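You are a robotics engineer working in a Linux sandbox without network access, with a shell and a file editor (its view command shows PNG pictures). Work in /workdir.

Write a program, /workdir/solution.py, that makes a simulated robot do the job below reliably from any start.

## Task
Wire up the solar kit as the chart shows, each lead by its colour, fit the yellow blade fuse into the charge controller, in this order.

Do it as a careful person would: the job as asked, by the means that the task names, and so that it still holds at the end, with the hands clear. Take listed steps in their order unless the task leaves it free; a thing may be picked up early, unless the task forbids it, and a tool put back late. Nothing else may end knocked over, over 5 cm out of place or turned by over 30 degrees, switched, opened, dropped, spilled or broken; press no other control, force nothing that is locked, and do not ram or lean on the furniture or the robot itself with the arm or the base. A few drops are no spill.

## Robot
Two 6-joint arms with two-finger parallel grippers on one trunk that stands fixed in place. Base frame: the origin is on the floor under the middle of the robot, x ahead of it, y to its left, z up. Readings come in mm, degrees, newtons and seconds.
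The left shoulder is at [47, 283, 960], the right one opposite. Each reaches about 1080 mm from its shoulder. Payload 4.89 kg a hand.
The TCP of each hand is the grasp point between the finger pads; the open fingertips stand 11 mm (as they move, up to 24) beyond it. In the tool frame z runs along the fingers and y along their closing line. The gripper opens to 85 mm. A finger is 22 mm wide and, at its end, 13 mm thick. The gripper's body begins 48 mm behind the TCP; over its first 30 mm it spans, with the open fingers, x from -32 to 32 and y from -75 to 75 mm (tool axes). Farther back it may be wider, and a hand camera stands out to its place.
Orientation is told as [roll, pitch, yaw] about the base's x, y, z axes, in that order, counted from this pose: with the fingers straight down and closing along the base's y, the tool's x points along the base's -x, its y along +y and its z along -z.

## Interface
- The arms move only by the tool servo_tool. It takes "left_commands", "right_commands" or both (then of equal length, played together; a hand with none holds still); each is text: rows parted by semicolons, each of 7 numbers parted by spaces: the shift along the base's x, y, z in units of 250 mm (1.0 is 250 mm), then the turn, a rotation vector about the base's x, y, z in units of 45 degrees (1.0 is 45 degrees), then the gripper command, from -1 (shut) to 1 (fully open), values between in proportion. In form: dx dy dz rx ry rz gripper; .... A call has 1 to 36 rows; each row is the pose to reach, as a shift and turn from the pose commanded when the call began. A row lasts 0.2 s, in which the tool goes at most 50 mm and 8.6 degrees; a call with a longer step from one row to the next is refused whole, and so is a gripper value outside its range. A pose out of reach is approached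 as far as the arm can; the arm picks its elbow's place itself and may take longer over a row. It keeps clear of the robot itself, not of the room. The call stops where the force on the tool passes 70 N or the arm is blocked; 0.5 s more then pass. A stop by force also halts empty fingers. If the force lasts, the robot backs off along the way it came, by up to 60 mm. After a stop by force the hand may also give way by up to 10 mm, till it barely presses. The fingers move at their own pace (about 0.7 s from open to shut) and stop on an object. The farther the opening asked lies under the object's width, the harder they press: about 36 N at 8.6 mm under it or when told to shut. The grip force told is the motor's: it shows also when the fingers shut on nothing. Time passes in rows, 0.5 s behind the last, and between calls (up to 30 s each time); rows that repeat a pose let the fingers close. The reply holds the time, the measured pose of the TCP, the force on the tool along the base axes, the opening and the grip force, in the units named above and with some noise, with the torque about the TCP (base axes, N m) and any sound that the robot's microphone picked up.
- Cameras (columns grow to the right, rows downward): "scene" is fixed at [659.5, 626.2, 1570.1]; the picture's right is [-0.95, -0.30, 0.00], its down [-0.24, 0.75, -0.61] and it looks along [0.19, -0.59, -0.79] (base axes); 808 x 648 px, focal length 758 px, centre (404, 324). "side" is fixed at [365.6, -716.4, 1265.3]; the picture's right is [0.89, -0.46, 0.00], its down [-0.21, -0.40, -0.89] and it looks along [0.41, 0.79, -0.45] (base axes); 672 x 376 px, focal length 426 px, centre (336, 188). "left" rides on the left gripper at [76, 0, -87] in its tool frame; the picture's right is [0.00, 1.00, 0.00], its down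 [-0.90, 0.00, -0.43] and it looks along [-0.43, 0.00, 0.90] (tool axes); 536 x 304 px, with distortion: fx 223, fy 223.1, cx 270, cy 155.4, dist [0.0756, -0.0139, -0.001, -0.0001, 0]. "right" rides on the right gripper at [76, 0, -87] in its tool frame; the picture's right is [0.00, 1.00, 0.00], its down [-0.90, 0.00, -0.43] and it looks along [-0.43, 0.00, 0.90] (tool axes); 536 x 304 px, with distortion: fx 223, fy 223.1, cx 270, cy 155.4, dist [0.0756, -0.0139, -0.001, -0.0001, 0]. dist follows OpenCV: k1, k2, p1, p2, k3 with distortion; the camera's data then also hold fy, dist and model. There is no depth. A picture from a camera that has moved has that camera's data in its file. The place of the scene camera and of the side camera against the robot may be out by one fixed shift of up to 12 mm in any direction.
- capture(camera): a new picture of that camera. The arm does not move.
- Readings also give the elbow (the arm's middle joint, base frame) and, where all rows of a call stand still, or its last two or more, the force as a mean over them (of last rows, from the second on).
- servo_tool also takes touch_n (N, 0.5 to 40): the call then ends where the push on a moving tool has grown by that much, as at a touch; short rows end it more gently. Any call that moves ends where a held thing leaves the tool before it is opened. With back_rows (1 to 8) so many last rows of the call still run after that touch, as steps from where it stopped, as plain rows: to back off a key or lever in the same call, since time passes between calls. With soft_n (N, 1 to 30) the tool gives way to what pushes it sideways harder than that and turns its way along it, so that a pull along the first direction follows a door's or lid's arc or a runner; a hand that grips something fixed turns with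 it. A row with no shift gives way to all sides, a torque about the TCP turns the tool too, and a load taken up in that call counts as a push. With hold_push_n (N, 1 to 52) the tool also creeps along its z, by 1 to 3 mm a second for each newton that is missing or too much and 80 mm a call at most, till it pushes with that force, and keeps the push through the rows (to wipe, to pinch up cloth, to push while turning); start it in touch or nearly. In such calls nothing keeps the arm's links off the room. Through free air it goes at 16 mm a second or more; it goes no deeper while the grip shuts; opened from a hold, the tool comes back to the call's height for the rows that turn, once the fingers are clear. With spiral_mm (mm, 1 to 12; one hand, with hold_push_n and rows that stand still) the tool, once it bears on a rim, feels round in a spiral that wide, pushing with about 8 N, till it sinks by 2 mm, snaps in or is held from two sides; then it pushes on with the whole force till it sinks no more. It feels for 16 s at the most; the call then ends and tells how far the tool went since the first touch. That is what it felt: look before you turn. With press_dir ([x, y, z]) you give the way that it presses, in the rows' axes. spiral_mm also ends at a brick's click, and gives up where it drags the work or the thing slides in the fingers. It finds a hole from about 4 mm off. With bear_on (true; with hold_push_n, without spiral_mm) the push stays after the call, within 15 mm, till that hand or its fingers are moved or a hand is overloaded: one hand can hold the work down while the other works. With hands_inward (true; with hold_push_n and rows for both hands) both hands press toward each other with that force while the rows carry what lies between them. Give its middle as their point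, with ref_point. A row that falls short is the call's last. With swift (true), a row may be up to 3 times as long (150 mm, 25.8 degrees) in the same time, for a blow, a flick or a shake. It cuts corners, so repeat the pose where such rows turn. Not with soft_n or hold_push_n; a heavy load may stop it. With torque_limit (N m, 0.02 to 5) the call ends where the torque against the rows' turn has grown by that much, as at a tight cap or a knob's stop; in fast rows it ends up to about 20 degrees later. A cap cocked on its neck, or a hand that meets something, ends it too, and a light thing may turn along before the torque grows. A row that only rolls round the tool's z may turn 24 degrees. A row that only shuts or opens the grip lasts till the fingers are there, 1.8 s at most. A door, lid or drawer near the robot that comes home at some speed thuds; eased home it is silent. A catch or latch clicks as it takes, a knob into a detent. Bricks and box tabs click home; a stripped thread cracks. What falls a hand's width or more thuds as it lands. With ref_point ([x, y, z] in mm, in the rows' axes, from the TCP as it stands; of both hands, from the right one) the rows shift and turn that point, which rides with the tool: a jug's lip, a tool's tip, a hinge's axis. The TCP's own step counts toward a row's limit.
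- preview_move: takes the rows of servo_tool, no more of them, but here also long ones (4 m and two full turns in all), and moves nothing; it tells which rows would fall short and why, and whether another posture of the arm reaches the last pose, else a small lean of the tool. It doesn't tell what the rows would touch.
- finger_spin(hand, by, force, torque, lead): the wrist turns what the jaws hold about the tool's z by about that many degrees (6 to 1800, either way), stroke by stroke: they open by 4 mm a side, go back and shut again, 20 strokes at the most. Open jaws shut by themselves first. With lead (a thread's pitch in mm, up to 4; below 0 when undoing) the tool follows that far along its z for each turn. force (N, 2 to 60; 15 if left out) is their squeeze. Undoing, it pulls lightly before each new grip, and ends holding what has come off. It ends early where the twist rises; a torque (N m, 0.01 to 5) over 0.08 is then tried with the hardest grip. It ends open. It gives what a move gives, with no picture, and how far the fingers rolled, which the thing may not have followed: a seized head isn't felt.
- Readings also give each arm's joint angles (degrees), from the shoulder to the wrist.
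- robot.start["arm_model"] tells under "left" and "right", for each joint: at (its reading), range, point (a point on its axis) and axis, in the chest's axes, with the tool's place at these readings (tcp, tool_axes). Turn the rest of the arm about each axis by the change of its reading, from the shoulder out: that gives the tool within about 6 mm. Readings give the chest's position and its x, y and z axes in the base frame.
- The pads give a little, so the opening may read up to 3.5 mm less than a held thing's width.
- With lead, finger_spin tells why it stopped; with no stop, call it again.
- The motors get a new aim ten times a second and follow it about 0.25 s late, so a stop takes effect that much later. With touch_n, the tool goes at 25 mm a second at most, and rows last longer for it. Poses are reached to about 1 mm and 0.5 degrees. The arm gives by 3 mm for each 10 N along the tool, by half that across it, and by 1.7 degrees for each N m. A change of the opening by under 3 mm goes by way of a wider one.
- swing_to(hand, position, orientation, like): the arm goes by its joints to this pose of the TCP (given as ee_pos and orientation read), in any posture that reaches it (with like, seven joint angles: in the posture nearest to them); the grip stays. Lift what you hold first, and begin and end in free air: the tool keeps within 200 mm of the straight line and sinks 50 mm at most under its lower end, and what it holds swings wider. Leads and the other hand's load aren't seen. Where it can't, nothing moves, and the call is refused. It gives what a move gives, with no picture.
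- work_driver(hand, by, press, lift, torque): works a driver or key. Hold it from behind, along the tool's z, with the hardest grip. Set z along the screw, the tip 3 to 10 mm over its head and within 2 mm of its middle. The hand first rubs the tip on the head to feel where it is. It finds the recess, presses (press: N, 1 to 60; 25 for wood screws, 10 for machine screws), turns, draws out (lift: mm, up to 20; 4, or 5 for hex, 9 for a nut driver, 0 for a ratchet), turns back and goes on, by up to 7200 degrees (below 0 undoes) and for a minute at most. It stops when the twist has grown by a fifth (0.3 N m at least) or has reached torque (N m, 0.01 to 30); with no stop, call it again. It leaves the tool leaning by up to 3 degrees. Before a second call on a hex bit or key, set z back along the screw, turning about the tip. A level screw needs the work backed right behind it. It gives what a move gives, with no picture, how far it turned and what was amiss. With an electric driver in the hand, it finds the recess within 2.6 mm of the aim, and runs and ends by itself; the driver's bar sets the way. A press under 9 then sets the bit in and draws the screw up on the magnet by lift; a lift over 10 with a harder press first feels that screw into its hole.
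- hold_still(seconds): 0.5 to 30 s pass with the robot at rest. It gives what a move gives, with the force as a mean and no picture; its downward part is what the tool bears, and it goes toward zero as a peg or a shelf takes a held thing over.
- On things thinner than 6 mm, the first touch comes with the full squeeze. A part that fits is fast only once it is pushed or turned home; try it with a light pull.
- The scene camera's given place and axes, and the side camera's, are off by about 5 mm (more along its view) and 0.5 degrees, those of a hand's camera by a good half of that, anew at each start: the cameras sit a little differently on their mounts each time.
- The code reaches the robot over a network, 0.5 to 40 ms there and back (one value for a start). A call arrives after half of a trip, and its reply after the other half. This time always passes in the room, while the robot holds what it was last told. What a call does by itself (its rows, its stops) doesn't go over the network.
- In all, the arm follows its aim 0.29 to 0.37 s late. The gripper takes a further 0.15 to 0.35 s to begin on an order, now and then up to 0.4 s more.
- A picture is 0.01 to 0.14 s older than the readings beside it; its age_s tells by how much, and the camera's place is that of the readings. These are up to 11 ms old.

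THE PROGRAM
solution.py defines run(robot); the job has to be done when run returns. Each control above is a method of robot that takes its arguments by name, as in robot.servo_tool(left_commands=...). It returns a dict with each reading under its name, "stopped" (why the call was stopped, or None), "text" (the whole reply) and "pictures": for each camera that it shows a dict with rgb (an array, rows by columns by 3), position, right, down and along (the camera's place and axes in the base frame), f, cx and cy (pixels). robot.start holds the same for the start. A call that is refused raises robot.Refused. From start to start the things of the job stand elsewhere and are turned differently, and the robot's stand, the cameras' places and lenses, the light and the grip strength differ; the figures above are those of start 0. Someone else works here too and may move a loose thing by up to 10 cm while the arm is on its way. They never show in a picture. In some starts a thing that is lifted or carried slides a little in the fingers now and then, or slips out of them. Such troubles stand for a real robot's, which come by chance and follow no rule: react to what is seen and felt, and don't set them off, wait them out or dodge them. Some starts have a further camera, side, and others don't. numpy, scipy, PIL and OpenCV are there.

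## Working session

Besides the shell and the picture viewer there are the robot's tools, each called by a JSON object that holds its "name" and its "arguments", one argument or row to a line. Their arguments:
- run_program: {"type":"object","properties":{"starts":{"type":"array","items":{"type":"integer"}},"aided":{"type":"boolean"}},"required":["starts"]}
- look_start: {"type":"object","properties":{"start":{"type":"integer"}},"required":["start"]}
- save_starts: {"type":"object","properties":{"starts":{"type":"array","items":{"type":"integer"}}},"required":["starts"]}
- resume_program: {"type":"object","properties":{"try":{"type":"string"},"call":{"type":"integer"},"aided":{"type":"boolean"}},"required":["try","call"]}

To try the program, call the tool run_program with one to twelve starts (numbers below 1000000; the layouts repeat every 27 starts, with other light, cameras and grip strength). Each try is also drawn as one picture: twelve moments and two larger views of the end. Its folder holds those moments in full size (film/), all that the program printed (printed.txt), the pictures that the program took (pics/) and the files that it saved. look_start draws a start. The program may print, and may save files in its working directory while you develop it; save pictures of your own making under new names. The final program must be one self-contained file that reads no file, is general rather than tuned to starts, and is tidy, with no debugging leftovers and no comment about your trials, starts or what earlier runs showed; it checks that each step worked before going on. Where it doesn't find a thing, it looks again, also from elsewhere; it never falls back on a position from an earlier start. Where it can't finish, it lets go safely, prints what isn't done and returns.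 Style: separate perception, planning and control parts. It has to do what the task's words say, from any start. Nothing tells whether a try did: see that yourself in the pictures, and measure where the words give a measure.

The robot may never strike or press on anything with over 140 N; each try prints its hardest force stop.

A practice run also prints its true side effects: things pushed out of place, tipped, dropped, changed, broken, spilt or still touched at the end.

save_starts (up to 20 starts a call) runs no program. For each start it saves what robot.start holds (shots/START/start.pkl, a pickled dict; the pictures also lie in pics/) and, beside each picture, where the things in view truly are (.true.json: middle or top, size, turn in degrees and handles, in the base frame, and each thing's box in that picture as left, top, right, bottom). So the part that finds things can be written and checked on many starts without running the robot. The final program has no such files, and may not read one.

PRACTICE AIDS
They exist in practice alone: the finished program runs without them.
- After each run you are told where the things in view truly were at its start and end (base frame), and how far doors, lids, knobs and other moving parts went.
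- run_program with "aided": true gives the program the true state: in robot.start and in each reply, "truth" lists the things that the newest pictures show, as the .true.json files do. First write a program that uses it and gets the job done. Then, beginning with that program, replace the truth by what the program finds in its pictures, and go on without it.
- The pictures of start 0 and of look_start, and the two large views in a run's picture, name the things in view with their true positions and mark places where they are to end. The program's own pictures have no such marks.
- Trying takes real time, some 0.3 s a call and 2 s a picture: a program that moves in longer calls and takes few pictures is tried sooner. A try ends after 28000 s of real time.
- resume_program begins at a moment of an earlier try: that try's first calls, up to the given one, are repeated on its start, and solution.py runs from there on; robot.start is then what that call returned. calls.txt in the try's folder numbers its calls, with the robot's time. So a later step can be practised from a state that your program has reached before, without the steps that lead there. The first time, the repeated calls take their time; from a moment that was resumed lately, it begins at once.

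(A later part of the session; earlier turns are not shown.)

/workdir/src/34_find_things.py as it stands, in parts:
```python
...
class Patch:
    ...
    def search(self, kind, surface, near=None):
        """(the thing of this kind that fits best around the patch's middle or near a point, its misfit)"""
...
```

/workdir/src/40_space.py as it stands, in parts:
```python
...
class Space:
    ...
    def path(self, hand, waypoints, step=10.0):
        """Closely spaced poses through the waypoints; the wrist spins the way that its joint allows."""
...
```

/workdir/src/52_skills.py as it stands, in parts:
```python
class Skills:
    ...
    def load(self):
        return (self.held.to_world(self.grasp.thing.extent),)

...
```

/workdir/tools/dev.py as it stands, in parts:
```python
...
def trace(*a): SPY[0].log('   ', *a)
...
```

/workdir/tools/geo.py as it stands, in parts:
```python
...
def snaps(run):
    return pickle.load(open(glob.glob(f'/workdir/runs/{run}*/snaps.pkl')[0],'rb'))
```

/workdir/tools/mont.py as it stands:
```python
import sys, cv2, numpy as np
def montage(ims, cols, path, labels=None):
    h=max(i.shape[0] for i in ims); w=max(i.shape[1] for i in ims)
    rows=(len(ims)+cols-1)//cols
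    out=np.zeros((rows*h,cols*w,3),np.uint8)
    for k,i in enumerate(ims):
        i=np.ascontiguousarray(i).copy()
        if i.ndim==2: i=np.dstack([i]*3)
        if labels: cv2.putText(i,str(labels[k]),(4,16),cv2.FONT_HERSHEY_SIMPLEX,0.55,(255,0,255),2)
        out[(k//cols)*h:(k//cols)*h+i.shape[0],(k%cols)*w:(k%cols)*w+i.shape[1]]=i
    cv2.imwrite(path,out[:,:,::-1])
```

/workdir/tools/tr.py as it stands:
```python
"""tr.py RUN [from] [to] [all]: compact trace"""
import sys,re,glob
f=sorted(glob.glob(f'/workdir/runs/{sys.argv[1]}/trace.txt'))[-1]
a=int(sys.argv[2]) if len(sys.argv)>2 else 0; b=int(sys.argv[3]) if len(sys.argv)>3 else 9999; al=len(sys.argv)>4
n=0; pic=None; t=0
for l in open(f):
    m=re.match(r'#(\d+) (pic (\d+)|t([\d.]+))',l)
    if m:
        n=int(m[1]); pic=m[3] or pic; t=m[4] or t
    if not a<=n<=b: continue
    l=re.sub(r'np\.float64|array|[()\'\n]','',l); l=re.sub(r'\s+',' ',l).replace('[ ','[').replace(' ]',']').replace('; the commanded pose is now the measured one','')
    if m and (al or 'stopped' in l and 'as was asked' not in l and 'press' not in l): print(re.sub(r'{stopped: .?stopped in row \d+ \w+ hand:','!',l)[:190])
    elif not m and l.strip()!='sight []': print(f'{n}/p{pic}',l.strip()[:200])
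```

```bash
cd /workdir && cat src/32_find_kit.py src/40_space.py
```

```text
# --- The fixed parts ------------------------------------------------------------------

def find_holder(view):
    """Rough place of the fuse holder, the one solid black block on a white top; None if unseen."""
    around = cv2.dilate(view.bright, disc(31))
    dark = cv2.morphologyEx((view.bright < around - 1.0).astype(np.uint8), cv2.MORPH_OPEN, disc(5))
    pale = (view.layers["grey"] > 0.3) & (view.bright > around - 0.6)
    count, labels, stats, middles = cv2.connectedComponentsWithStats(dark)
    best, best_share = None, 0.75
    for label in range(1, count):
        ray = view.ray(middles[label])
        if ray[2] > -0.2:
            continue
        reach = (BENCH_HEIGHT + HOLDER_TOP[2] - 8 - view.pose.p[2]) / ray[2]
        area = stats[label, cv2.CC_STAT_AREA] * (reach / view.camera.focal[0]) ** 2
        blob = (labels == label).astype(np.uint8)
        ring = cv2.dilate(blob, disc(13)) > cv2.dilate(blob, disc(7))
        if 350 < area < 2200 and pale[ring].mean() > best_share:
            best, best_share = view.pose.p + reach * ray, pale[ring].mean()
    return best


def face_sheet(frame, centre, size, pitch):
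    return Sheet(centre, frame.R[:, 1], UP, size, pitch)


def hole_contrast(view, sheet):
    """At each cell, how much darker a socket-sized disc is than the dimmest part of its rim."""
    image = view.sample(np.where(view.fingers, np.nan, view.bright), sheet.points, np.nan)
    blind = cv2.dilate(np.isnan(image).astype(np.uint8), disc(11 / sheet.pitch)) > 0
    image = np.nan_to_num(image)
    reach = int(5.0 / sheet.pitch)
    x, y = np.meshgrid(*[np.arange(-reach, reach + 1) * sheet.pitch] * 2)
    radius, angle = np.hypot(x, y), np.arctan2(y, x)

    def mean_over(weights):
        return cv2.filter2D(image, -1, (weights / weights.sum()).astype(np.float32))

    core = mean_over(ramp(radius, 3.2, 2.2))
    rim = np.exp(-((radius - 4.0) / 0.6) ** 2)
    dimmest = np.min([mean_over(rim * np.maximum(np.cos(angle - a), 0) ** 2)
                      for a in np.radians(np.arange(0, 360, 45))], axis=0)
    return np.where(blind, 0, mean_over(rim) - core), np.where(blind, 0, dimmest - core)


def find_hole(view, frame, guess, slack):
    """The pixel of the socket within slack (sideways, up) of the guess; None if there is none."""
    sheet = face_sheet(frame, guess, (2 * slack[0] + 12, 2 * slack[1] + 12), 0.25)
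    contrast, roundness = hole_contrast(view, sheet)
    inner = (slice(24, -24), slice(24, -24))
    row, column = np.add(np.unravel_index(np.argmax(roundness[inner]), roundness[inner].shape), 24)
    if roundness[row, column] < 0.07:
        return None
    window = contrast[row - 8:row + 9, column - 8:column + 9]
    weight = np.maximum(window - 0.7 * window.max(), 0)
    offset = np.array(ndimage.center_of_mass(weight))[::-1] - 8
    return view.project(sheet.at(vec(column, row) + offset))


def port_mouths(frame):
    return frame.to_world([(0.0, offset, SOCKET_HEIGHT) for offset in PORT_OFFSETS])


def find_controller(view, guess):
    """The controller's frame from its row of four evenly spaced sockets; None if they are unseen."""
    sheet = face_sheet(guess, guess.to_world((0, 0, SOCKET_HEIGHT)), (300, 130), 0.5)
    roundness = hole_contrast(view, sheet)[1]
    peaks = np.argwhere((roundness == cv2.dilate(roundness, disc(15))) & (roundness > 0.12))
    strength = roundness[tuple(peaks.T)]
    cells = peaks[:, ::-1].astype(float)
    best, best_strength = None, 0.0
    for left, right in itertools.permutations(cells, 2):
        span = (left - right) * sheet.pitch
        if 115 < span[0] < 195 and abs(span[1]) < 25:
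            gaps = np.linalg.norm(np.linspace(left, right, 4)[:, None] - cells, axis=2) * sheet.pitch
            members = gaps.argmin(axis=1)
            if gaps.min(axis=1).max() < 3.0 and strength[members].min() > best_strength:
                best, best_strength = cells[members], strength[members].min()
    if best is None:
        return None
    pixels = view.project(sheet.at(best))
    fit = least_squares(lambda v: (view.project(port_mouths(level_pose(v[:3], v[3]))) - pixels).ravel(),
                        np.r_[guess.p, guess.heading])
    return level_pose(fit.x[:3], fit.x[3])


def calibrate(views, frame):
    """Fit the controller's frame and the cameras' mounts to the sockets as seen from many sides."""
    cameras = list({id(view.camera): view.camera for view in views}.values())
    sightings = []
    for view in views:
        for index, mouth in enumerate(port_mouths(frame)):
            pixel = find_hole(view, frame, mouth, (12, 9))
            if pixel is not None:
                sightings.append((view, index, pixel))

    def apply(values):
        for camera, error in zip(cameras, values[4:].reshape(-1, 6)):
            camera.mount = Pose(error[:3], from_rotvec(error[3:]))
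        return level_pose(values[:3], values[3])

    def misses(values):
        mouths = port_mouths(apply(values))
        return np.array([view.project(mouths[index]) - pixel for view, index, pixel in sightings])

    def residuals(values):
        return np.r_[misses(values).ravel() / 0.2, (values[4:].reshape(-1, 6) / (3, 3, 3, 0.3, 0.3, 0.3)).ravel()]

    if len(sightings) < 2 * len(views):
        raise Setback("too few of the controller's sockets are in sight")
    start = np.r_[frame.p, frame.heading, np.zeros(6 * len(cameras))]
    rough = least_squares(residuals, start, loss="soft_l1", f_scale=2.0)
    fit = least_squares(residuals, rough.x, loss="cauchy", f_scale=3.0)
    if np.median(np.linalg.norm(misses(fit.x), axis=1)) > 0.8:
        raise Setback("the views of the controller disagree")
    return apply(fit.x)


def find_devices(views, frame):
    """Rough places of the devices' sockets, from the colours of their feet in the row; None if one is unseen."""
    sheet = face_sheet(frame, frame.to_world((0, 0, 9)), (1400, 10), 2.0)
    offsets = (np.arange(sheet.shape[1]) - sheet.middle[0]) * sheet.pitch
    weights = [view.sample(~view.fingers, sheet.points)
               * np.maximum(unit(sheet.points - view.pose.p) @ frame.R[:, 0], 0) ** 4 for view in views]
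    taken, places = [(0.0, DEVICE_BOXES["controller"][0][1][1])], {}
    for device, layer in (("battery", "green"), ("fan", "blue"), ("panel", "black"), ("lamp", "grey")):
        total = sum(view.sample(view.layers[layer], sheet.points) * weight for view, weight in zip(views, weights))
        share = total.mean(axis=0) / np.maximum(sum(weights).mean(axis=0), 1e-3)
        half = DEVICE_BOXES[device][0][1][1]
        cells = 2 * int(half / sheet.pitch) + 1
        score = np.convolve(share, np.r_[np.full(8, -1 / 32), np.full(cells, 1 / cells), np.full(8, -1 / 32)], "same")
        for middle, other_half in taken:
            score[np.abs(offsets - middle) < half + other_half] = 0
        if score.max() < 0.2:
            return None
        taken.append((offsets[score.argmax()], half))
        places[device] = frame.to_world((0, taken[-1][0], SOCKET_HEIGHT))
    return places


def locate_socket(views, frame, guess):
    """The socket's mouth from views of it; None unless two of them agree."""
    found = [(view, find_hole(view, frame, guess, (22, 5))) for view in views]
    found = [(view, pixel) for view, pixel in found if pixel is not None]
    for size in range(len(found), 1, -1):
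        for group in itertools.combinations(found, size):
            fit = least_squares(
                lambda p, group=group: np.r_[np.ravel([view.project(p) - pixel for view, pixel in group]) / 0.4,
                                             frame.to_local(p)[0] / 1.5], guess)
            if np.abs(fit.fun).max() < 3.0:
                return fit.x
    return None


def find_table_front(views, frame):
    """x of the table's near edge in frame: where the bare table ends, or else where sight of it does."""
    sheet = Sheet(frame.to_world((-300, 0, 0)), frame.R[:, 0], frame.R[:, 1], (400, 900), 2.0)
    bare = sum(view.sample(view.bare, sheet.points).sum(axis=0) for view in views)
    seen = sum(view.sample(~view.fingers, sheet.points).sum(axis=0) for view in views)
    columns = np.flatnonzero((seen > 30) & (bare > 0.5 * seen))
    return frame.to_local(sheet.points[0, columns[0]])[0] if len(columns) else None


def read_chart(view, frame):
    """The lead colour that the chart gives each port; None if its four bars are not all in sight."""
    lean = unit(frame.R[:, 0] * 0.55 + UP * 0.83)
    sheet = Sheet(frame.to_world((260, 0, 110)), -frame.R[:, 1], lean, (700, 260), 1.5)
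    paper = view.sample(view.layers["grey"] * (view.light > -0.5), sheet.points) > 0.4
    bars = {}
    for colour in ("red", "yellow", "blue"):
        mask = (view.sample(view.layers[colour], sheet.points) > 0.3).astype(np.uint8)
        count, labels = cv2.connectedComponents(mask)
        for label in range(1, count):
            blob = (labels == label).astype(np.uint8)
            cells = np.argwhere(blob)[:, ::-1]
            ring = cv2.dilate(blob, disc(15)) > cv2.dilate(blob, disc(9))
            length = np.ptp(cells[:, 1])
            if length * sheet.pitch > 35 and len(cells) < 14 * length and paper[ring].mean() > 0.55:
                if length > bars.get(colour, (0,))[0]:
                    ends = [cells[np.abs(cells[:, 1] - row) <= 2].mean(axis=0)
                            for row in (cells[:, 1].min(), cells[:, 1].max())]
                    bars[colour] = (length, np.array(ends))
    if len(bars) < 3:
        return None
    order = sorted(bars, key=lambda colour: bars[colour][1][:, 0].mean())
    ends = np.array([bars[colour][1] for colour in order])
    gaps = np.diff(ends[:, :, 0].mean(axis=1))
    if gaps.max() > 1.55 * gaps.min():
        order.insert(1 + int(gaps.argmax()), "white")
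        return dict(zip(PORTS, order))
    # The white bar hardly shows on the paper, so look for the black dots at its ends.
    bright = view.sample(view.bright, sheet.points)
    dots = cv2.morphologyEx(bright, cv2.MORPH_BLACKHAT, disc(17))
    dots = cv2.dilate(cv2.erode(dots, disc(5)) * (view.sample(view.fingers, sheet.points, 1.0) < 0.1), disc(17))
    marks = [ndimage.map_coordinates(dots, (2 * ends[outer] - ends[1]).T[::-1], order=1).min() for outer in (0, 2)]
    if max(marks) < 0.3 or max(marks) < 2 * min(marks):
        return None
    order.insert(3 * int(np.argmax(marks)), "white")
    return dict(zip(PORTS, order))



# ======================================================================================
# Planning
# ======================================================================================

WRIST_RADIUS = 45.0
HOVER_HEIGHT = 55.0


class ArmModel:
    """The reach of one arm with its elbow up, from the robot's own description of its joints."""

    def __init__(self, joints, chest):
        points, axes = np.array(joints["point"], float), np.array(joints["axis"], float)
        wrist = points[5] + axes[5] * ((points[6] - points[5]) @ axes[5])
        self.base = chest.to_world(points[0])
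        self.offset = (wrist - points[0]) @ axes[1]
        self.hand = np.linalg.norm(joints["tcp"] - wrist)
        upper, fore, self.link = np.linalg.norm(
            np.cross([points[3] - points[1], points[4] - points[3], wrist - points[4]], axes[1]), axis=1)
        self.longest = upper + fore - 20.0

    def heading(self, pose):
        """The heading of the plane in which the arm folds."""
        out = pose.p - self.hand * pose.R[:, 2] - self.base
        return heading_of(out) - math.degrees(math.asin(self.offset / max(math.hypot(*out[:2]), 200.0)))

    def wrist_balls(self, pose):
        """Centres of balls that hold the wrist; None if the pose is out of reach."""
        heading = self.heading(pose)
        ahead, side = heading_vector(heading), heading_vector(heading + 90)
        link = unit(np.cross(pose.R[:, 2], side))
        wrist = pose.p - self.hand * pose.R[:, 2]
        joint = wrist - self.link * link
        stretch = math.hypot((joint - self.base) @ ahead, joint[2] - self.base[2])
        if not 300 < stretch < self.longest or link @ pose.R[:, 0] > math.cos(math.radians(14)):
            return None
        return np.vstack([wrist + np.outer((-25, 15, 50, 85), pose.R[:, 2]), wrist - np.outer((50, 115), link),
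                          joint - np.outer((0.4, 0.8, 1.2), self.offset * side)])


@functools.lru_cache(maxsize=None)
def hand_points(opening):
    """Points on the hand's surface, in the tool frame."""
    inner, tip = opening / 2, fingertip_reach(opening)
    knuckle = 63 + 0.25 * inner
    points = []
    for back in range(0, 100, 8):
        outer = np.interp(back, (0, 26, 36, 46, 54, 84), (*(inner + vec(13, 13, 18, 30, 34)), knuckle))
        half = 11 if back < 30 else 14
        for side in (-1, 1):
            points += [(x, side * y, tip - back) for x in (-half, 0, half) for y in ((inner + outer) / 2, outer)]
            points += [(x, side * inner, tip - back) for x in ((-11, 11) if back < 38 else (-20, 20))]
    for angle in np.radians(np.arange(0, 360, 24)):
        points += [(radius * math.cos(angle), 40 * math.sin(angle), z)
                   for radius, z in ((32, -48), (32, -70), (39, -88), (39, -115), (41, -142))]
    for low, high in (((45, -16, -116), (98, 16, -80)), ((-58, -21, -118), (-35, 21, -79))):
        points += list(itertools.product(*np.linspace(low, high, 3).T))
    return np.array(points, float)


def gap_to_boxes(points, boxes):
    """The least distance from any of the points to any of the boxes."""
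    outside = np.maximum(np.maximum(boxes[:, :1] - points, points - boxes[:, 1:]), 0)
    return math.sqrt((outside ** 2).sum(axis=2).min(initial=1e8))


def lean_and_spin(axes):
    """Split a tool orientation into its lean from the vertical (a rotation vector) and a spin about it."""
    lean = unit(np.cross(-UP, axes[:, 2])) * math.degrees(math.acos(np.clip(-axes[2, 2], -1, 1)))
    return lean, heading_of((from_rotvec(-lean) @ axes @ FINGERS_DOWN)[:, 0])


class Space:
    """Where the hands may go: within their reach and clear of the table and the kit."""

    TRAVEL_HEIGHT = 50.0     # over the table: above the loose things and the leads
    TRAVEL_GAP = 10.0

    def __init__(self, start):
        chest = Pose(vec(*start["chest position"]), np.array(start["chest axes"], float).T)
        self.arms = {hand: ArmModel(start["arm_model"][hand], chest) for hand in HANDS}
        self.frame = level_pose(BENCH_HEIGHT * UP, 0.0)
        self.boxes = np.zeros((0, 2, 3))

    def update(self, kit, things=()):
        """Take the kit as it now stands, and these loose things, as obstacles."""
        corners = [kit.frame.to_local(thing.pose.to_world(thing.extent)) for thing in things]
        loose = np.reshape([(points.min(axis=0), points.max(axis=0)) for points in corners], (-1, 2, 3))
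        self.frame, self.boxes = kit.frame, np.concatenate([kit.device_boxes(), kit.plug_boxes(), loose])

    def gap(self, hand, pose, opening, floor=0.0, load=()):
        """The hand's distance from the kit; -1 if out of reach or lower than floor over the table."""
        balls = self.arms[hand].wrist_balls(pose)
        if balls is None:
            return -1.0
        points = self.frame.to_local(pose.to_world(np.vstack([hand_points(round(opening)), *load])))
        if points[:, 2].min() < floor:
            return -1.0
        near = (self.boxes[:, 0] < points.max(axis=0) + 60) & (self.boxes[:, 1] > points.min(axis=0) - 60)
        return min(gap_to_boxes(points, self.boxes[near.all(axis=1)]),
                   gap_to_boxes(self.frame.to_local(balls), self.boxes) - WRIST_RADIUS)

    def path(self, hand, waypoints, step=10.0):
        """Closely spaced poses through the waypoints; the wrist spins the way that its joint allows."""
        def coordinates(pose):
            (lean, spin), ahead = lean_and_spin(pose.R), self.arms[hand].heading(pose)
            return np.r_[pose.p, lean, ahead + wrap(spin - ahead)]

        poses = [waypoints[0]]
        for a, b in itertools.pairwise(map(coordinates, waypoints)):
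            count = math.ceil(max(np.linalg.norm((b - a)[:3]), 4 * np.linalg.norm((b - a)[3:]), 1e-3) / step)
            poses += [Pose(c[:3], from_rotvec(c[3:6]) @ tool_axes(c[6])) for c in np.linspace(a, b, count + 1)[1:]]
        return poses

    def clear(self, hand, waypoints, opening, margin, floor=0.0, load=()):
        return all(self.gap(hand, pose, opening, floor, load) >= margin
                   for pose in self.path(hand, waypoints, 15.0)[:0:-1])

    def route(self, hand, start, goal, opening, load=(), arch=0.0):
        """Waypoints from start to goal, as straight as the kit allows, or arched; None if there is no way."""
        gaps = [self.gap(hand, end, opening, -9, load) for end in (start, goal)]
        margin = np.clip(0.6 * min(gaps), 0.2, self.TRAVEL_GAP)
        points = np.vstack([hand_points(round(opening)), *load])
        lowest = min(end.to_world(points)[:, 2].min() for end in (start, goal))
        floor = min(self.TRAVEL_HEIGHT, lowest - self.frame.p[2] - 3)

        def aside(pose, back, up):
            inward = unit((self.arms[hand].base - pose.p) * vec(1, 1, 0))
            return pose.shifted(back * unit(inward - self.frame.R[:, 0]) + up * UP)

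        detours = sorted(itertools.product((0, 40, 90, 170), (0, 30, 80, 160)), key=sum)
        ends = ((start, goal), (goal, start))
        tries = [[aside(pose.shifted(0.15 * (other.p - pose.p)), back, arch) for pose, other in ends]
                 for back in (0, 40, 90) if arch > 20]
        tries += [[]] + [[aside(start, *way), aside(goal, *way)] for way in detours[1:]]
        tries += [[aside(start, 0, up), aside(start, back, up), aside(goal, back, up), aside(goal, 0, up)]
                  for back in (90, 170) for up in (0, 60, 120)]
        for vias in tries:
            if self.clear(hand, [start, *vias, goal], opening, margin, floor, load):
                return [*vias, goal]
        return None

    def viewpoint(self, hand, target, distance, heading=0.0, tilt=0.0, roll=0.0, opening=85.0):
        """A pose that shows the target clear of the fingers, as near the wish as can be; else None."""
        for more_tilt, farther in sorted(itertools.product((0, 8, 16, 26), (0, 30, 70, 120)),
                                         key=lambda change: 5 * change[0] + change[1]):
            axes = tool_axes(heading, tilt + more_tilt, roll)
            pose = Pose(target - axes @ (CLEAR_SIGHT * (distance + farther) + CAMERA_IN_TOOL), axes)
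            if self.gap(hand, pose, opening, self.TRAVEL_HEIGHT) > 1.5 * self.TRAVEL_GAP:
                return pose
        return None

    def parking(self, hand):
        base = self.arms[hand].base
        return Pose(base + vec(470.0, math.copysign(130.0, base[1]), 120.0), FINGERS_DOWN)
```

```bash
cd /workdir && python3 tools/tr.py 012_start0 200 260 | cut -c1-200; cat tools/pics.py | head -30; python3 tools/pics.py 012_start0 48 50 52 54 55 56 c=2
```

```text
200/p47 push to [-4.3 1.4 0.9] None
201/p47 rock to -12.0 [-32.5 1. 14.] snap
206/p48 sight [red plug, [794.6, -107.5, 747.2], 156, 0.87, 1.16, red plug, [784.8, -139.5, 747.2], 132, 0.84, 1.08]
206/p48 plan red plug [784.8 -139.5 747.2] carry, plug, 19, right, 270, 0, 25, 0, -1, 12, 7.6, [804.4, -64.5, 747.2], 32
208/p49 refit [0. 0. 0.] m0.86 t0.95
221/p50 sight [red plug, [812.4, -66.8, 747.2], 87, 0.75, 1.28]
221/p50 plan red plug [812.4 -66.8 747.2] carry, plug, 19, right, 270, 0, 25, 0, -1, 12, 7.6, [754.4, -91.8, 747.2], 0
223/p51 refit [-4.7 -1.9 13.] m0.81 t1.06
236/p52 sight [red plug, [766.2, -92.7, 747.2], 49, 0.88, 1.3, red plug, [815.4, -71.7, 747.2], 110, 0.86, 1.02]
236/p52 plan red plug [766.2 -92.7 747.2] fit, plug, 5, left, 0, 0, 25, 0, -2, 7, 1.5, None
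239/p53 refit [0. 0. 0.] m0.87 t1.05
249/p54 hold truth-nominal [1.6 -0.2 0.1]
250/p54 push to [-1.2 0.7 0.2] snap
254/p55 sight [red plug, [868.8, -36.5, 747.2], 62, 0.86, 0.5]
256/p56 sight [red plug, [868.8, -36.3, 747.2], 63, 0.85, 0.42]
256/p56 plan red plug [868.8 -36.3 747.2] None
256/p56 SETBACK the red plug is out of the hands reach
259/p57 sight [fuse rest, [704.2, 43.6, 748.2], -19, 0.9, 1.03]
259/p57 rest off by 7 -5
"""pics.py RUN i j k ... [c=cols] [s=scale]: montage of saved hand pictures (turned upright)"""
import sys,pickle,glob,cv2
sys.path.insert(0,'/workdir/tools')
from mont import montage
a=sys.argv[1:]; L=pickle.load(open(sorted(glob.glob(f'/workdir/runs/{a[0]}/snaps.pkl'))[-1],'rb'))
o=dict(x.split('=') for x in a[1:] if '=' in x); I=[]
for x in a[1:]:
    if '=' in x: continue
    I+= list(range(int(x.split('-')[0]),int(x.split('-')[1])+1)) if '-' in x else [int(x)]
s=float(o.get('s',1))
montage([cv2.resize(L[i]['rgb'][::-1,::-1],None,fx=s,fy=s,interpolation=cv2.INTER_AREA if s<1 else cv2.INTER_CUBIC) for i in I],int(o.get('c',3)),'/workdir/tmp/a.png',['%d %s %s'%(i,L[i]['cam'][0],L[i]['name'].split('>')[-1]) for i in I])
```

View /workdir/tmp/a.png

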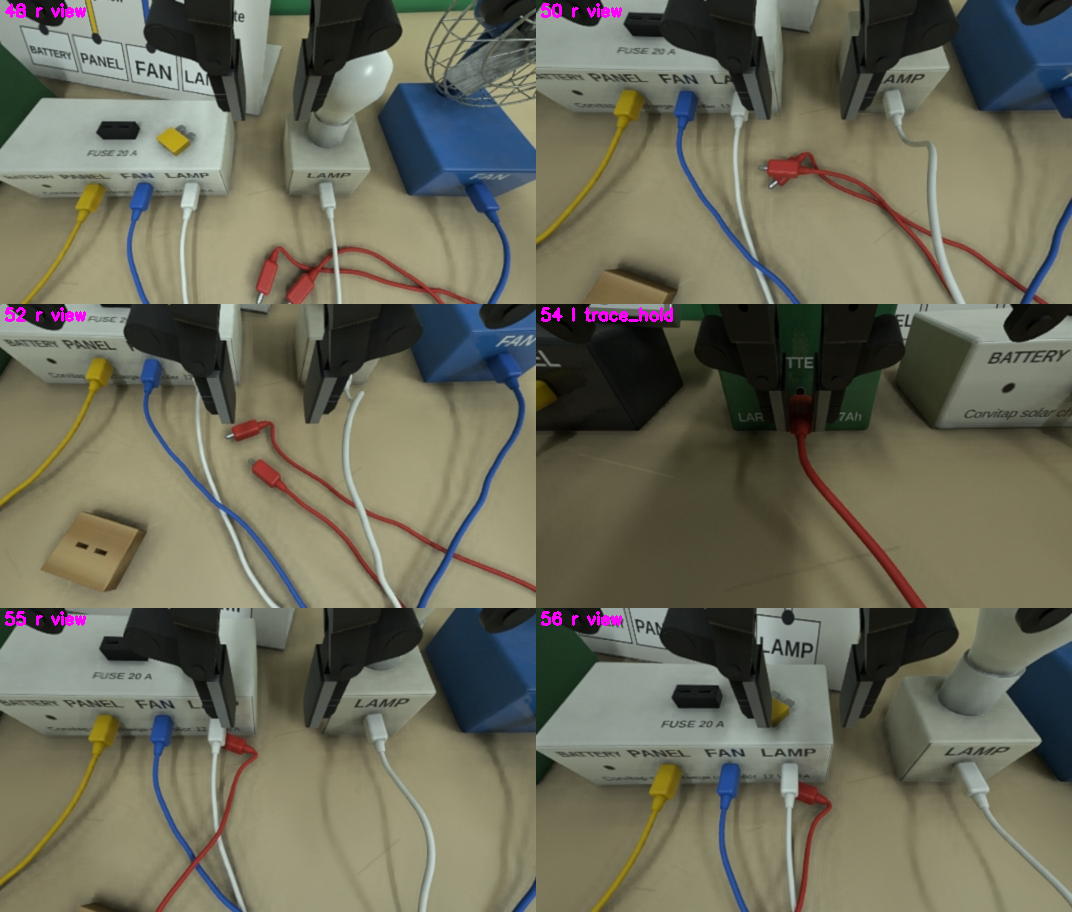

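```bash
cd /workdir && python3 tools/tr.py 012_start16 170 240 | cut -c1-170; python3 tools/pics.py 012_start16 44 46 48 51 54 55 c=2
```

```text
170/p43 hold truth-nominal [-1.6 0.1 -0.5]
171/p43 push to [1.9 0.1 0.4] snap
175/p44 sight [red plug, [723.5, -110.5, 746.7], 99, 0.8, 0.97, red plug, [766.1, -105. , 746.7], 99, 0.79, 0.77]
175/p44 plan red plug [723.5 -110.5 746.7] carry, plug, 20, right, 270, 0, 25, 0, -1, 12, 7.6, [704.5, -60.5, 746.7], 0
177/p45 refit [0. 0. 0.] m0.78 t0.74
190/p46 sight [red plug, [702. , -58.5, 746.7], 23, 0.77, 0.99, red plug, [768.5, -101.4, 746.7], 82, 0.8, 0.79]
190/p46 plan red plug [768.5 -101.4 746.7] fit, plug, 23, right, 0, -24, 25, 0, 2, 14, 1.5, None
192/p47 refit [0. 0. 0.] m0.87 t0.93
198/p47 SETBACK a hand was stopped on its way: stopped in row 11 right hand: the force on the tool changed by as much as was asked; the commanded pose now lies on the row
206/p48 sight [red plug, [700.9, -52.4, 746.7], 46, 0.9, 1.4, red plug, [782.6, -99. , 746.7], 19, 0.86, 1.13]
206/p48 plan red plug [700.9 -52.4 746.7] fit, plug, 0, right, 0, 0, 25, 0, -2, 14, 1.5, None
208/p49 refit [0. 0. 0.] m0.88 t1.01
218/p50 hold truth-nominal [1.3 -0.1 0.1]
219/p50 push to [0.3 -0.3 -0.] snap
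223/p51 sight [red plug, [795.8, -102. , 746.7], -39, 0.8, 0.75]
225/p52 sight [red plug, [795.6, -102.4, 746.7], -39, 0.8, 0.78]
225/p52 plan red plug [795.6 -102.4 746.7] fit, plug, 18, right, 0, 24, 25, 0, -2, 14, 4.6, None
227/p53 refit [0. 0. 0.] m0.85 t0.94
233/p53 SETBACK a hand was stopped on its way: stopped in row 7 right hand: the force on the tool changed by as much as was asked; the commanded pose now lies on the rows
234/p53 SETBACK in recovery a hand was stopped on its way: stopped in row 2 right hand: the force on the tool changed by as much as was asked; the commanded pose now lies
238/p54 sight [red plug, [822.3, -76.4, 746.7], -15, 0.85, 0.6]
```

View /workdir/tmp/a.png

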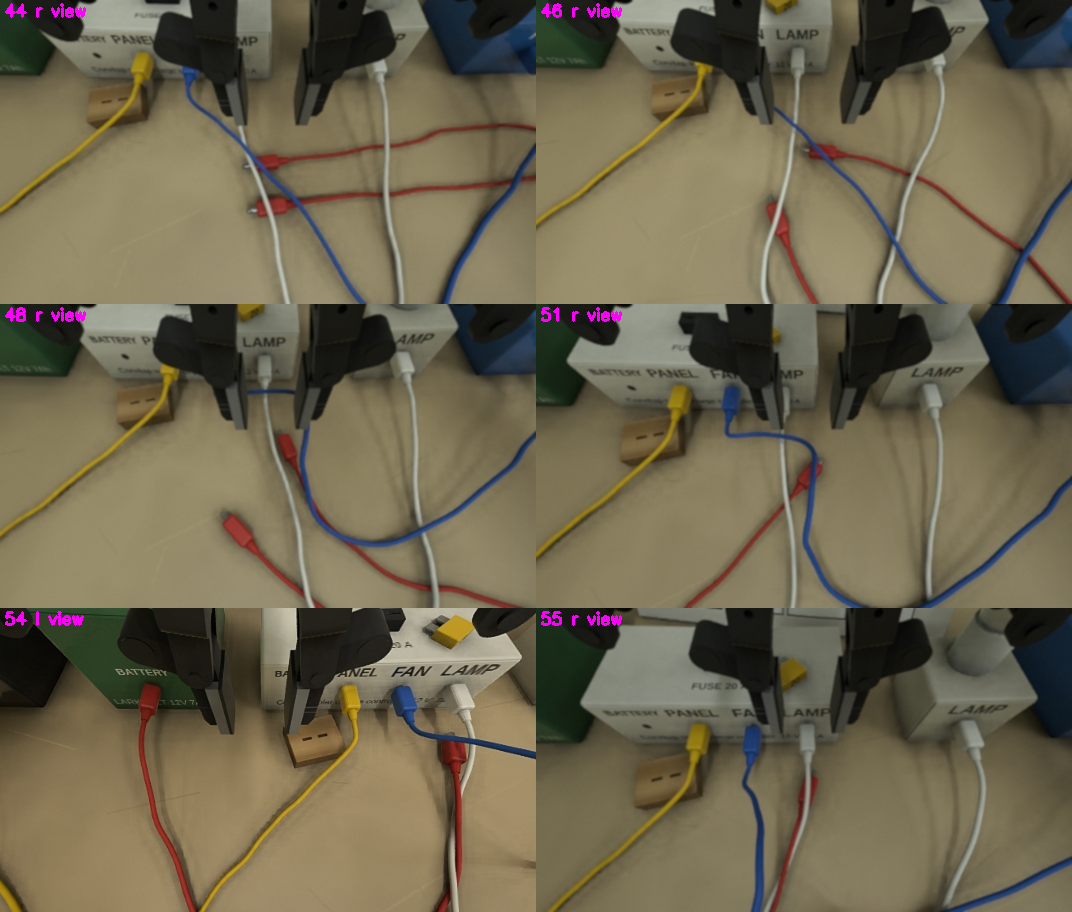

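```bash
cd /workdir && cat tools/off.py | head -50; ls shots/0 shots/0/pics; python3 - <<'E'
import json,glob
t=json.load(open(glob.glob('shots/0/pics/*scene.true.json')[0]))
print(json.dumps(t)[:1500])
E
```

```text
"""offline helpers: load the src parts as one namespace"""
import glob, pickle, sys, time
sys.path.insert(0,'/workdir/tools')
from mont import montage
for _f in sorted(glob.glob('/workdir/src/*.py')): exec(compile(open(_f).read(),_f,'exec'))
def mkview(p,cams):
    h=p['cam']; st=p['state']
    if h not in cams: cams[h]=Camera(p)
    v=View(cams[h],p,Pose(vec(*st[h+'_ee_pos']),turn('xyz',st[h+'_orientation'])@FINGERS_DOWN),st[h+'_opening'])
    v.rgb=p['rgb']; v.name=p.get('name'); return v
def draw(v,things=(),s=1.5,im=None):
    im=cv2.resize(v.rgb if im is None else im,None,fx=s,fy=s,interpolation=cv2.INTER_CUBIC)
    for t in things:
        for hull in SHAPES[t.kind]+(BLADES if t.kind=='fuse' else []):
            uv=v.project(t.pose.to_world(hull))
            if uv.min()<-999: continue
            cv2.polylines(im,[cv2.convexHull(((uv+.5)*s-.5).round().astype('i4'))],True,(0,255,0),1)
        u=(v.project(t.pose.p)*s).astype(int); cv2.putText(im,'%s%.2f'%(t.kind[0],t.match),(int(u[0])+10,int(u[1])-12),0,0.4,(0,0,0),1)
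    return im
def trace(*a): print(*a)
JOB=[]
np.set_printoptions(precision=1,suppress=True,linewidth=190)
class Run:
    """views of a run, with the final calibration"""
    def __init__(s,name):
        s.dir=sorted(glob.glob(f'/workdir/runs/{name}'))[-1]; s.L=pickle.load(open(s.dir+'/snaps.pkl','rb')); s.cams={}
        for p in s.L:
            if p['cam'] not in s.cams: s.cams[p['cam']]=Camera(p)
            c=s.cams[p['cam']]
            if 'mount' in p: c.mount=Pose(*p['mount']); c.table_tint=p['tint']
        s.start=int(s.dir.split('start')[-1])
    def view(s,i): return mkview(s.L[i],s.cams)
    def kit(s,i=-1):
        k=next(p['kit'] for p in s.L[i:] if 'kit' in p); return Kit(Pose(k[0],k[1]),dict(k[2]),dict(k[3]),k[4])
    def named(s,n): return [i for i,p in enumerate(s.L) if n in p['name']]
    def truth(s,i,n): return [np.array(t['centre']) for t in s.L[i]['truth'] or [] if n in t['name']]
    def space(s,i=-1):
        sp=Space(pickle.load(open('/workdir/shots/0/start.pkl','rb'))); sp.update(s.kit(i)); return sp
def boxes(v,kit,s=1.5,bx=None):
    im=cv2.resize(v.rgb,None,fx=s,fy=s,interpolation=cv2.INTER_CUBIC)
    for lo,hi in (kit.device_boxes() if bx is None else bx):
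        if hi[1]-lo[1]>1000: continue
        C=box_corners(lo,hi)
        for i,j in itertools.combinations(range(8),2):
            if bin(i^j).count('1')==1:
                uv=v.project(kit.frame.to_world(np.linspace(C[i],C[j],8)))
                if uv.min()>-999: cv2.polylines(im,[(((uv+.5)*s-.5)*16).round().astype('i4')],False,(255,0,255),1,cv2.LINE_AA,4)
    return im
shots/0:
pics
start.pkl

shots/0/pics:
000_left.json
000_left.png
000_left.true.json
000_right.json
000_right.png
000_right.true.json
000_scene.json
000_scene.png
000_scene.true.json
000_side.json
000_side.png
000_side.true.json
{"time_s": 0.0, "things": [{"name": "yellow kit lead", "centre": [594.0, -279.0, 741.0], "corners": [[549.0, -393.0, 739.0], [680.0, -168.0, 747.0], [641.0, -147.0, 747.0], [521.0, -379.0, 734.0]], "top_z": 747.0, "box": [552, 177, 651, 269]}, {"name": "yellow barrel plug", "centre": [652.0, -128.0, 747.0], "size": [14.0, 14.0, 48.0], "yaw": -18.0, "tilt": 90, "foot_top_z": [740.0, 754.0], "box": [554, 267, 577, 287]}, {"name": "yellow barrel plug", "centre": [690.0, -149.0, 747.0], "size": [14.0, 14.0, 48.0], "yaw": -15.0, "tilt": 90, "foot_top_z": [740.0, 754.0], "box": [530, 251, 553, 270]}, {"name": "red kit lead", "centre": [806.0, -228.0, 743.0], "corners": [[746.0, -333.0, 742.0], [901.0, -125.0, 747.0], [900.0, -120.0, 747.0], [721.0, -317.0, 742.0]], "top_z": 747.0, "box": [398, 174, 544, 246]}, {"name": "red barrel plug", "centre": [851.0, -117.0, 747.0], "size": [14.0, 14.0, 48.0], "yaw": 110.0, "tilt": 90, "foot_top_z": [740.0, 754.0], "box": [424, 240, 435, 265]}, {"name": "red barrel plug", "centre": [892.0, -100.0, 747.0], "size": [14.0, 14.0, 48.0], "yaw": -145.0, "tilt": 90, "foot_top_z": [740.0, 754.0], "box": [395, 242, 405, 267]}, {"name": "white kit lead",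 "centre": [610.0, 312.0, 743.0], "corners": [[640.0, 174.0, 747.0], [681.0, 190.0, 747.0], [585.0, 429.0, 742.0], [548.0, 417.0, 741.0]], "top_z": 747.0, "box": [494, 461, 573, 648]}, {"name": "white barrel plug", "centre": [647.0, 154.0, 747.0], "size": [14.0, 14.0, 48.0], "yaw": 137.0, "tilt": 90, "fo
```

```bash
cd /workdir && cat > tmp/lay.py <<'E'
import json,glob,numpy as np,cv2
W,H=1500,520
im=np.full((H,W,3),150,np.uint8)
col={'red':(0,0,255),'blue':(255,0,0),'yellow':(0,230,255),'white':(255,255,255)}
def px(x,y): return (int(W/2-y*1.3),int(60+(880-x)*1.3))
for s in range(27):
    th={}
    T=[]
    for f in glob.glob(f'shots/{s}/pics/*.true.json'):
        for t in json.load(open(f))['things']:
            k=(t['name'],tuple(t.get('centre',[])))
            if k not in th: th[k]=t
    T=list(th.values())
    c=[t for t in T if 'controller' in t['name'] and 'centre' in t][0]; y0=c['centre'][1]
    for t in T:
        if 'barrel plug' in t['name']:
            x,y,z=t['centre']; a=np.radians(t['yaw'])
            cv2.circle(im,px(x,y-y0),4,col[t['name'].split()[0]],-1)
            cv2.putText(im,str(s),px(x,y-y0-4),0,0.35,(0,0,0),1)
        if 'rest' in t['name']:
            x,y,z=t['centre']; cv2.drawMarker(im,px(x,y-y0),(30,80,130),cv2.MARKER_SQUARE,12,2)
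        if 'kit lead' in t['name']:
            x,y,z=t['centre']; cv2.drawMarker(im,px(x,y-y0),col[t['name'].split()[0]],cv2.MARKER_CROSS,8,1)
cv2.line(im,px(880,700),px(880,-700),(0,0,0),1); cv2.line(im,px(570,700),px(570,-700),(0,0,0),1)
for y in (385,215,75,25,-25,-75,-220,-375): cv2.line(im,px(880,y),px(830,y),(0,0,0),2); cv2.putText(im,str(y),px(900,y+10),0,0.45,(0,0,0),1)
for x in (600,700,800): cv2.putText(im,str(x),px(x,570),0,0.45,(0,0,0),1)
cv2.imwrite('tmp/b.png',im)
E
python3 tmp/lay.py; python3 - <<'E'
import sys,pickle,glob,cv2
sys.path.insert(0,'/workdir/tools')
from mont import montage
ims=[];lab=[]
for r in ('009_start9','009_start13','012_start12','012_start25'):
    L=pickle.load(open(f'/workdir/runs/{r}/snaps.pkl','rb'))
    for p in L[-2:]: ims.append(p['rgb'][::-1,::-1].copy()); lab.append(r)
montage(ims,2,'/workdir/tmp/a.png',lab)
E
```

```text
(no output)
```

View /workdir/tmp/b.png

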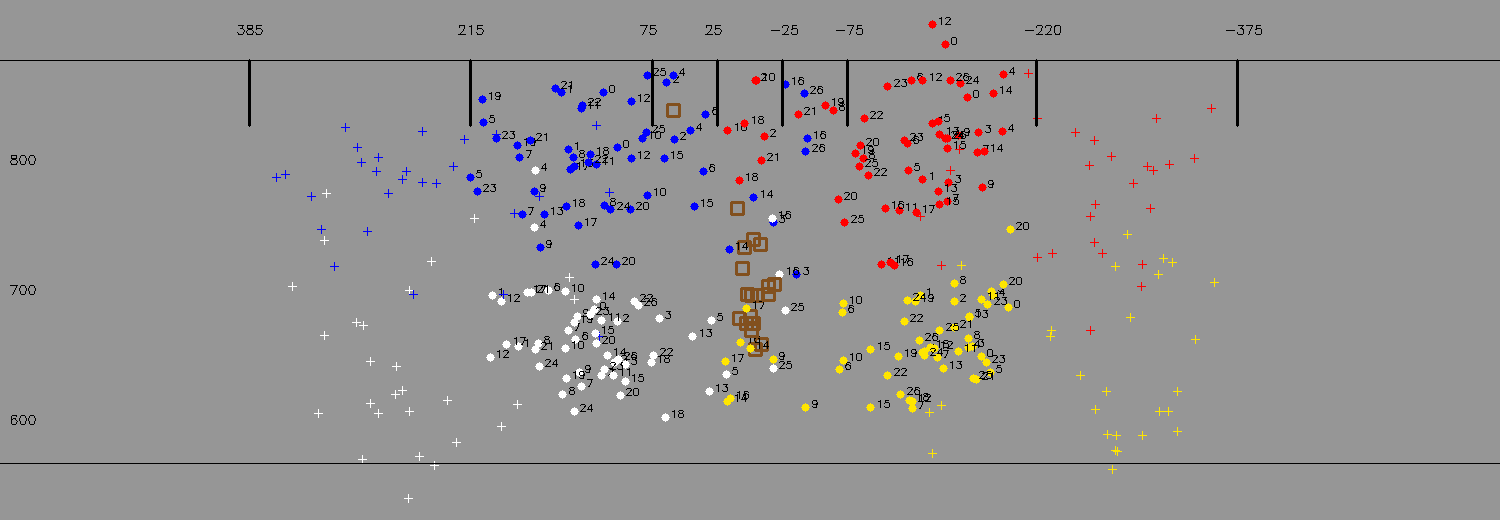

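View /workdir/tmp/a.png

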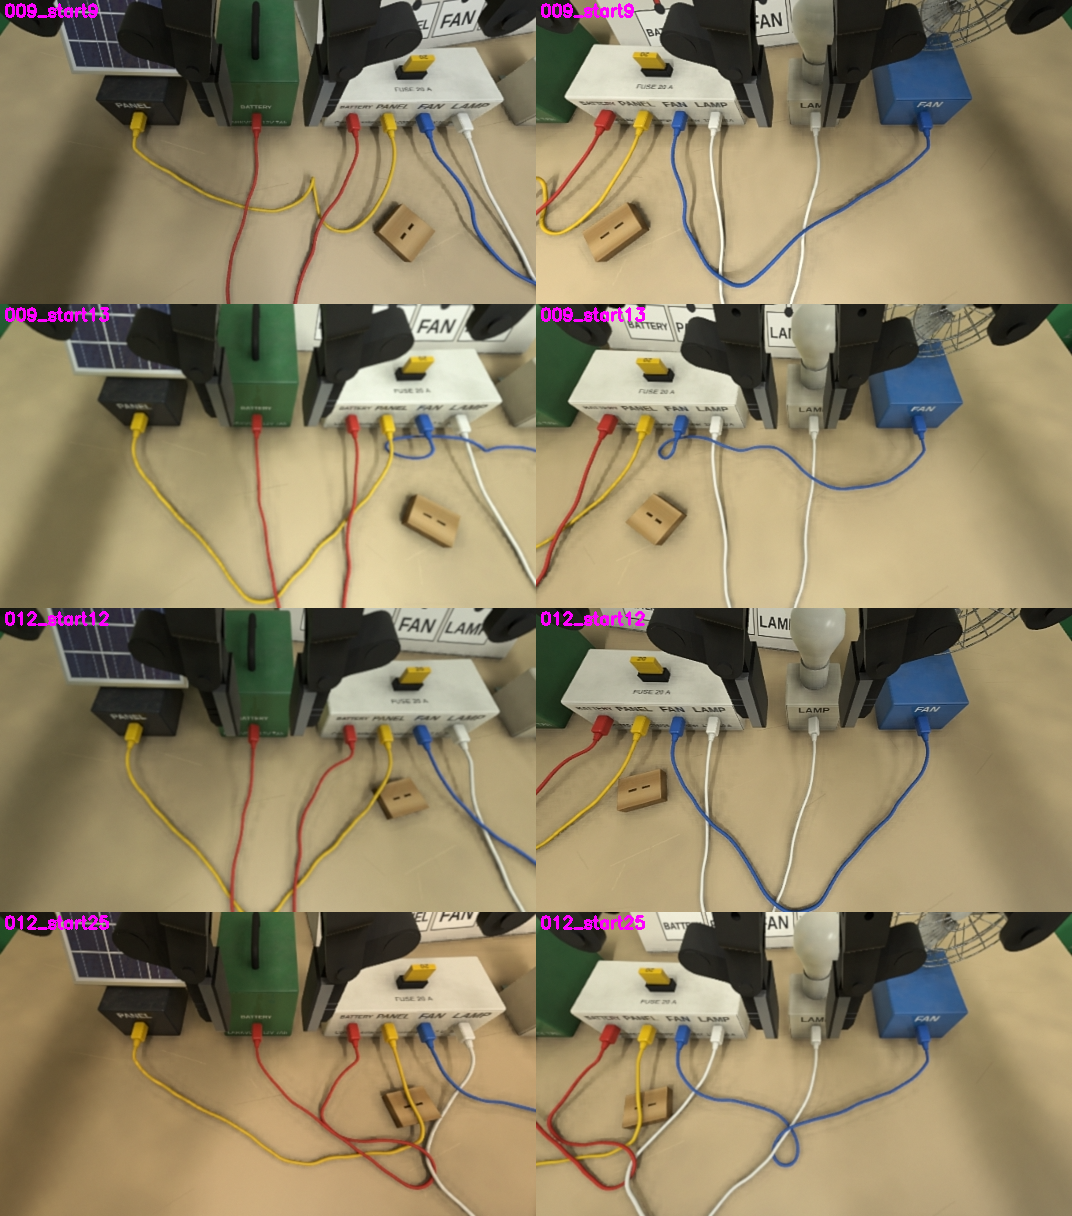

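```bash
cd /workdir && cat > tmp/second.py <<'E'
import re,glob,sys,pickle
for d in sorted(sum([glob.glob(f'runs/{p}_start*') for p in sys.argv[1:]],[])):
    try: T=open(d+'/trace.txt').read().splitlines()
    except: continue
    fr=[l for l in T if ' frame ' in l]
    if not fr: continue
    y0=float(re.findall(r'-?\d+\.?\d*',fr[0].split('frame')[1])[1])
    out={}; sight=''
    for l in T:
        if ' sight ' in l: sight=l
        m=re.search(r'plan (\w+) plug \[\s*(-?[\d.]+)\s+(-?[\d.]+)\s+[\d.]+\s*\] (\S+)',l)
        if m:
            c,x,y=m[1],float(m[2]),float(m[3])
            hs=re.findall(r'plug, \[\s*(-?[\d.]+)\s*,\s*(-?[\d.]+)\s*,[^\]]*\], (-?\d+)',sight)
            h=min(hs,key=lambda t:abs(float(t[0])-x)+abs(float(t[1])-y))[2] if hs else '?'
            near='' if len(hs)<2 else 'A' if x<=min(float(t[0]) for t in hs)+.2 else 'B'
            out.setdefault(c,[]).append('%s%s(%d,%d,%s)'%(m[4].strip("',(")[0],near,x,y-y0,h)); last=c
        if 'snap' in l and 'last' in dir() and out: out[last][-1]+='!'
    print(d[5:], ' | '.join(c[0].upper()+': '+' '.join(v[:4]) for c,v in out.items()))
E
python3 tmp/second.py 009 012
```

```text
009_start11 Y: f(655,-160,?)!! f(649,-87,?)!! | W: f(638,106,?)!! f(700,111,?) f(700,110,?)!! | B: c(799,118,?) f(807,94,?)!! f(836,116,?) f(789,-24,?)!! | R: f(763,-116,?)!! c(711,-92,?) c(707,-94,?) c(700,-99,?)
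009_start13 Y: f(643,-149,?)!! f(691,-101,?)!! | W: f(624,30,?)!! f(705,57,?)!! | B: c(761,158,?) c(800,132,?) f(801,-41,?)!! f(627,41,?)!! | R: f(779,-145,?)!! f(856,-141,?) f(855,-141,?) s(854,-141,?)
009_start15 Y: f(613,-93,?)!! f(683,-85,?)!! | W: c(647,107,?) f(627,75,?)!! f(677,121,?)!! | B: f(766,43,?) f(758,37,?)!! f(816,71,?)!! | R: f(769,-146,?)!! f(858,-128,?)!!
009_start9 Y: f(613,-43,?)!! f(647,-26,?)!! | W: f(639,131,?)!! f(718,129,?) f(720,118,?)!! | B: c(779,166,?) f(811,88,?)!! f(774,169,?) c(773,169,?) | R: c(783,-179,?) f(708,-151,?)!! f(830,-159,?)!!
012_start0 Y: f(652,-177,?)!! f(682,-104,?)!! | W: f(647,104,?)!! f(702,110,?)!! | B: c(812,102,?) f(807,101,?)!! f(840,104,?)!! | R: c(784,-188,?) c(812,-115,?) f(766,-141,?)!! N(868,-84,?)
012_start12 Y: f(617,-126,?)!! f(693,-88,?)!! | W: f(694,189,?)!! f(663,196,?)!! | B: f(804,90,?)!! f(848,87,?)!! | R: c(864,-133,?) f(811,-133,?)!! s(910,-140,?) f(813,-154,?)!!!!
012_start16 Y: f(620,14,?)!! f(685,9,?)!! | W: f(714,-22,?)!! f(786,-21,?)!! | B: f(821,-43,?)!! f(857,-30,?)!! | R: c(723,-110,?) f(768,-101,?) f(700,-52,?)!! f(795,-102,?)
012_start17 Y: f(647,18,?)!! f(717,-7,?)!! f(777,53,?)!! c(763,34,?) | W: f(700,170,?)!! c(659,187,?) f(636,170,?) f(641,137,?) | B: f(709,-12,?) f(686,20,?)!! f(717,0,?)!! | R: f(762,-128,?)!! f(720,-105,?) f(604,-79,?)!!!!
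012_start2 Y: f(656,-133,?)!! f(684,-106,?)!! | W: f(636,114,?)!! f(722,88,?)!! | B: f(819,58,?)!! f(836,80,?)!! f(806,13,?)!!!! | R: c(821,-10,?) s(833,-8,?) c(820,-57,?) f(780,0,?)!!
012_start20 Y: f(749,-200,?)!! f(705,-192,?)!! | W: f(620,99,?)!! f(665,117,?)!! | B: f(743,119,?)!! f(714,131,?)!! | R: f(813,-84,?) c(770,-63,?) f(803,-81,?)!! c(757,48,?)
012_start25 Y: f(673,-147,?)!! f(633,-173,?)!! | W: f(643,-17,?)!! f(684,-26,?)!! | B: c(824,80,?) f(810,124,?)!! s(870,79,?) f(839,150,?)!! | R: f(712,60,?)!! f(742,31,?) c(741,32,?) f(708,-74,?)
```

```bash
cd /workdir && cat > tmp/top.py <<'E'
import json,glob,numpy as np,cv2,sys
sys.path.insert(0,'/workdir/tools')
from mont import montage
ims=[];lab=[]
for s in map(int,sys.argv[1:]):
    T=json.load(open(f'shots/{s}/pics/000_scene.true.json'))['things']
    y0=[t for t in T if 'controller' in t['name'] and 'centre' in t][0]['centre'][1]
    c=json.load(open(f'shots/{s}/pics/000_scene.json')); im=cv2.imread(f'shots/{s}/pics/000_scene.png')[...,::-1]
    k=0.72
    yy,xx=np.meshgrid(y0+500-np.arange(int(1000*k))/k,930-np.arange(int(390*k))/k)
    P=np.dstack([xx,yy,np.full_like(xx,744)])-np.array(c['position'])
    z=P@np.array(c['along']); u=P@np.array(c['right'])/z*c['f']+c['cx']; v=P@np.array(c['down'])/z*c['f']+c['cy']
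    o=cv2.remap(im,u.astype('f4'),v.astype('f4'),cv2.INTER_CUBIC)
    px=lambda x,y:(int((500-y)*k),int((930-x)*k))
    for a,b,t in ((385,25,700),(-25,-375,700)):
        cv2.polylines(o,[np.array([px(835,a),px(t,(a+b)/2),px(835,b)])],False,(0,160,0),1)
    ims.append(o); lab.append(str(s))
montage(ims,2,'/workdir/tmp/a.png',lab)
E
python3 tmp/top.py 4 17 19 20 21 16 3 8
```

```text
(no output)
```

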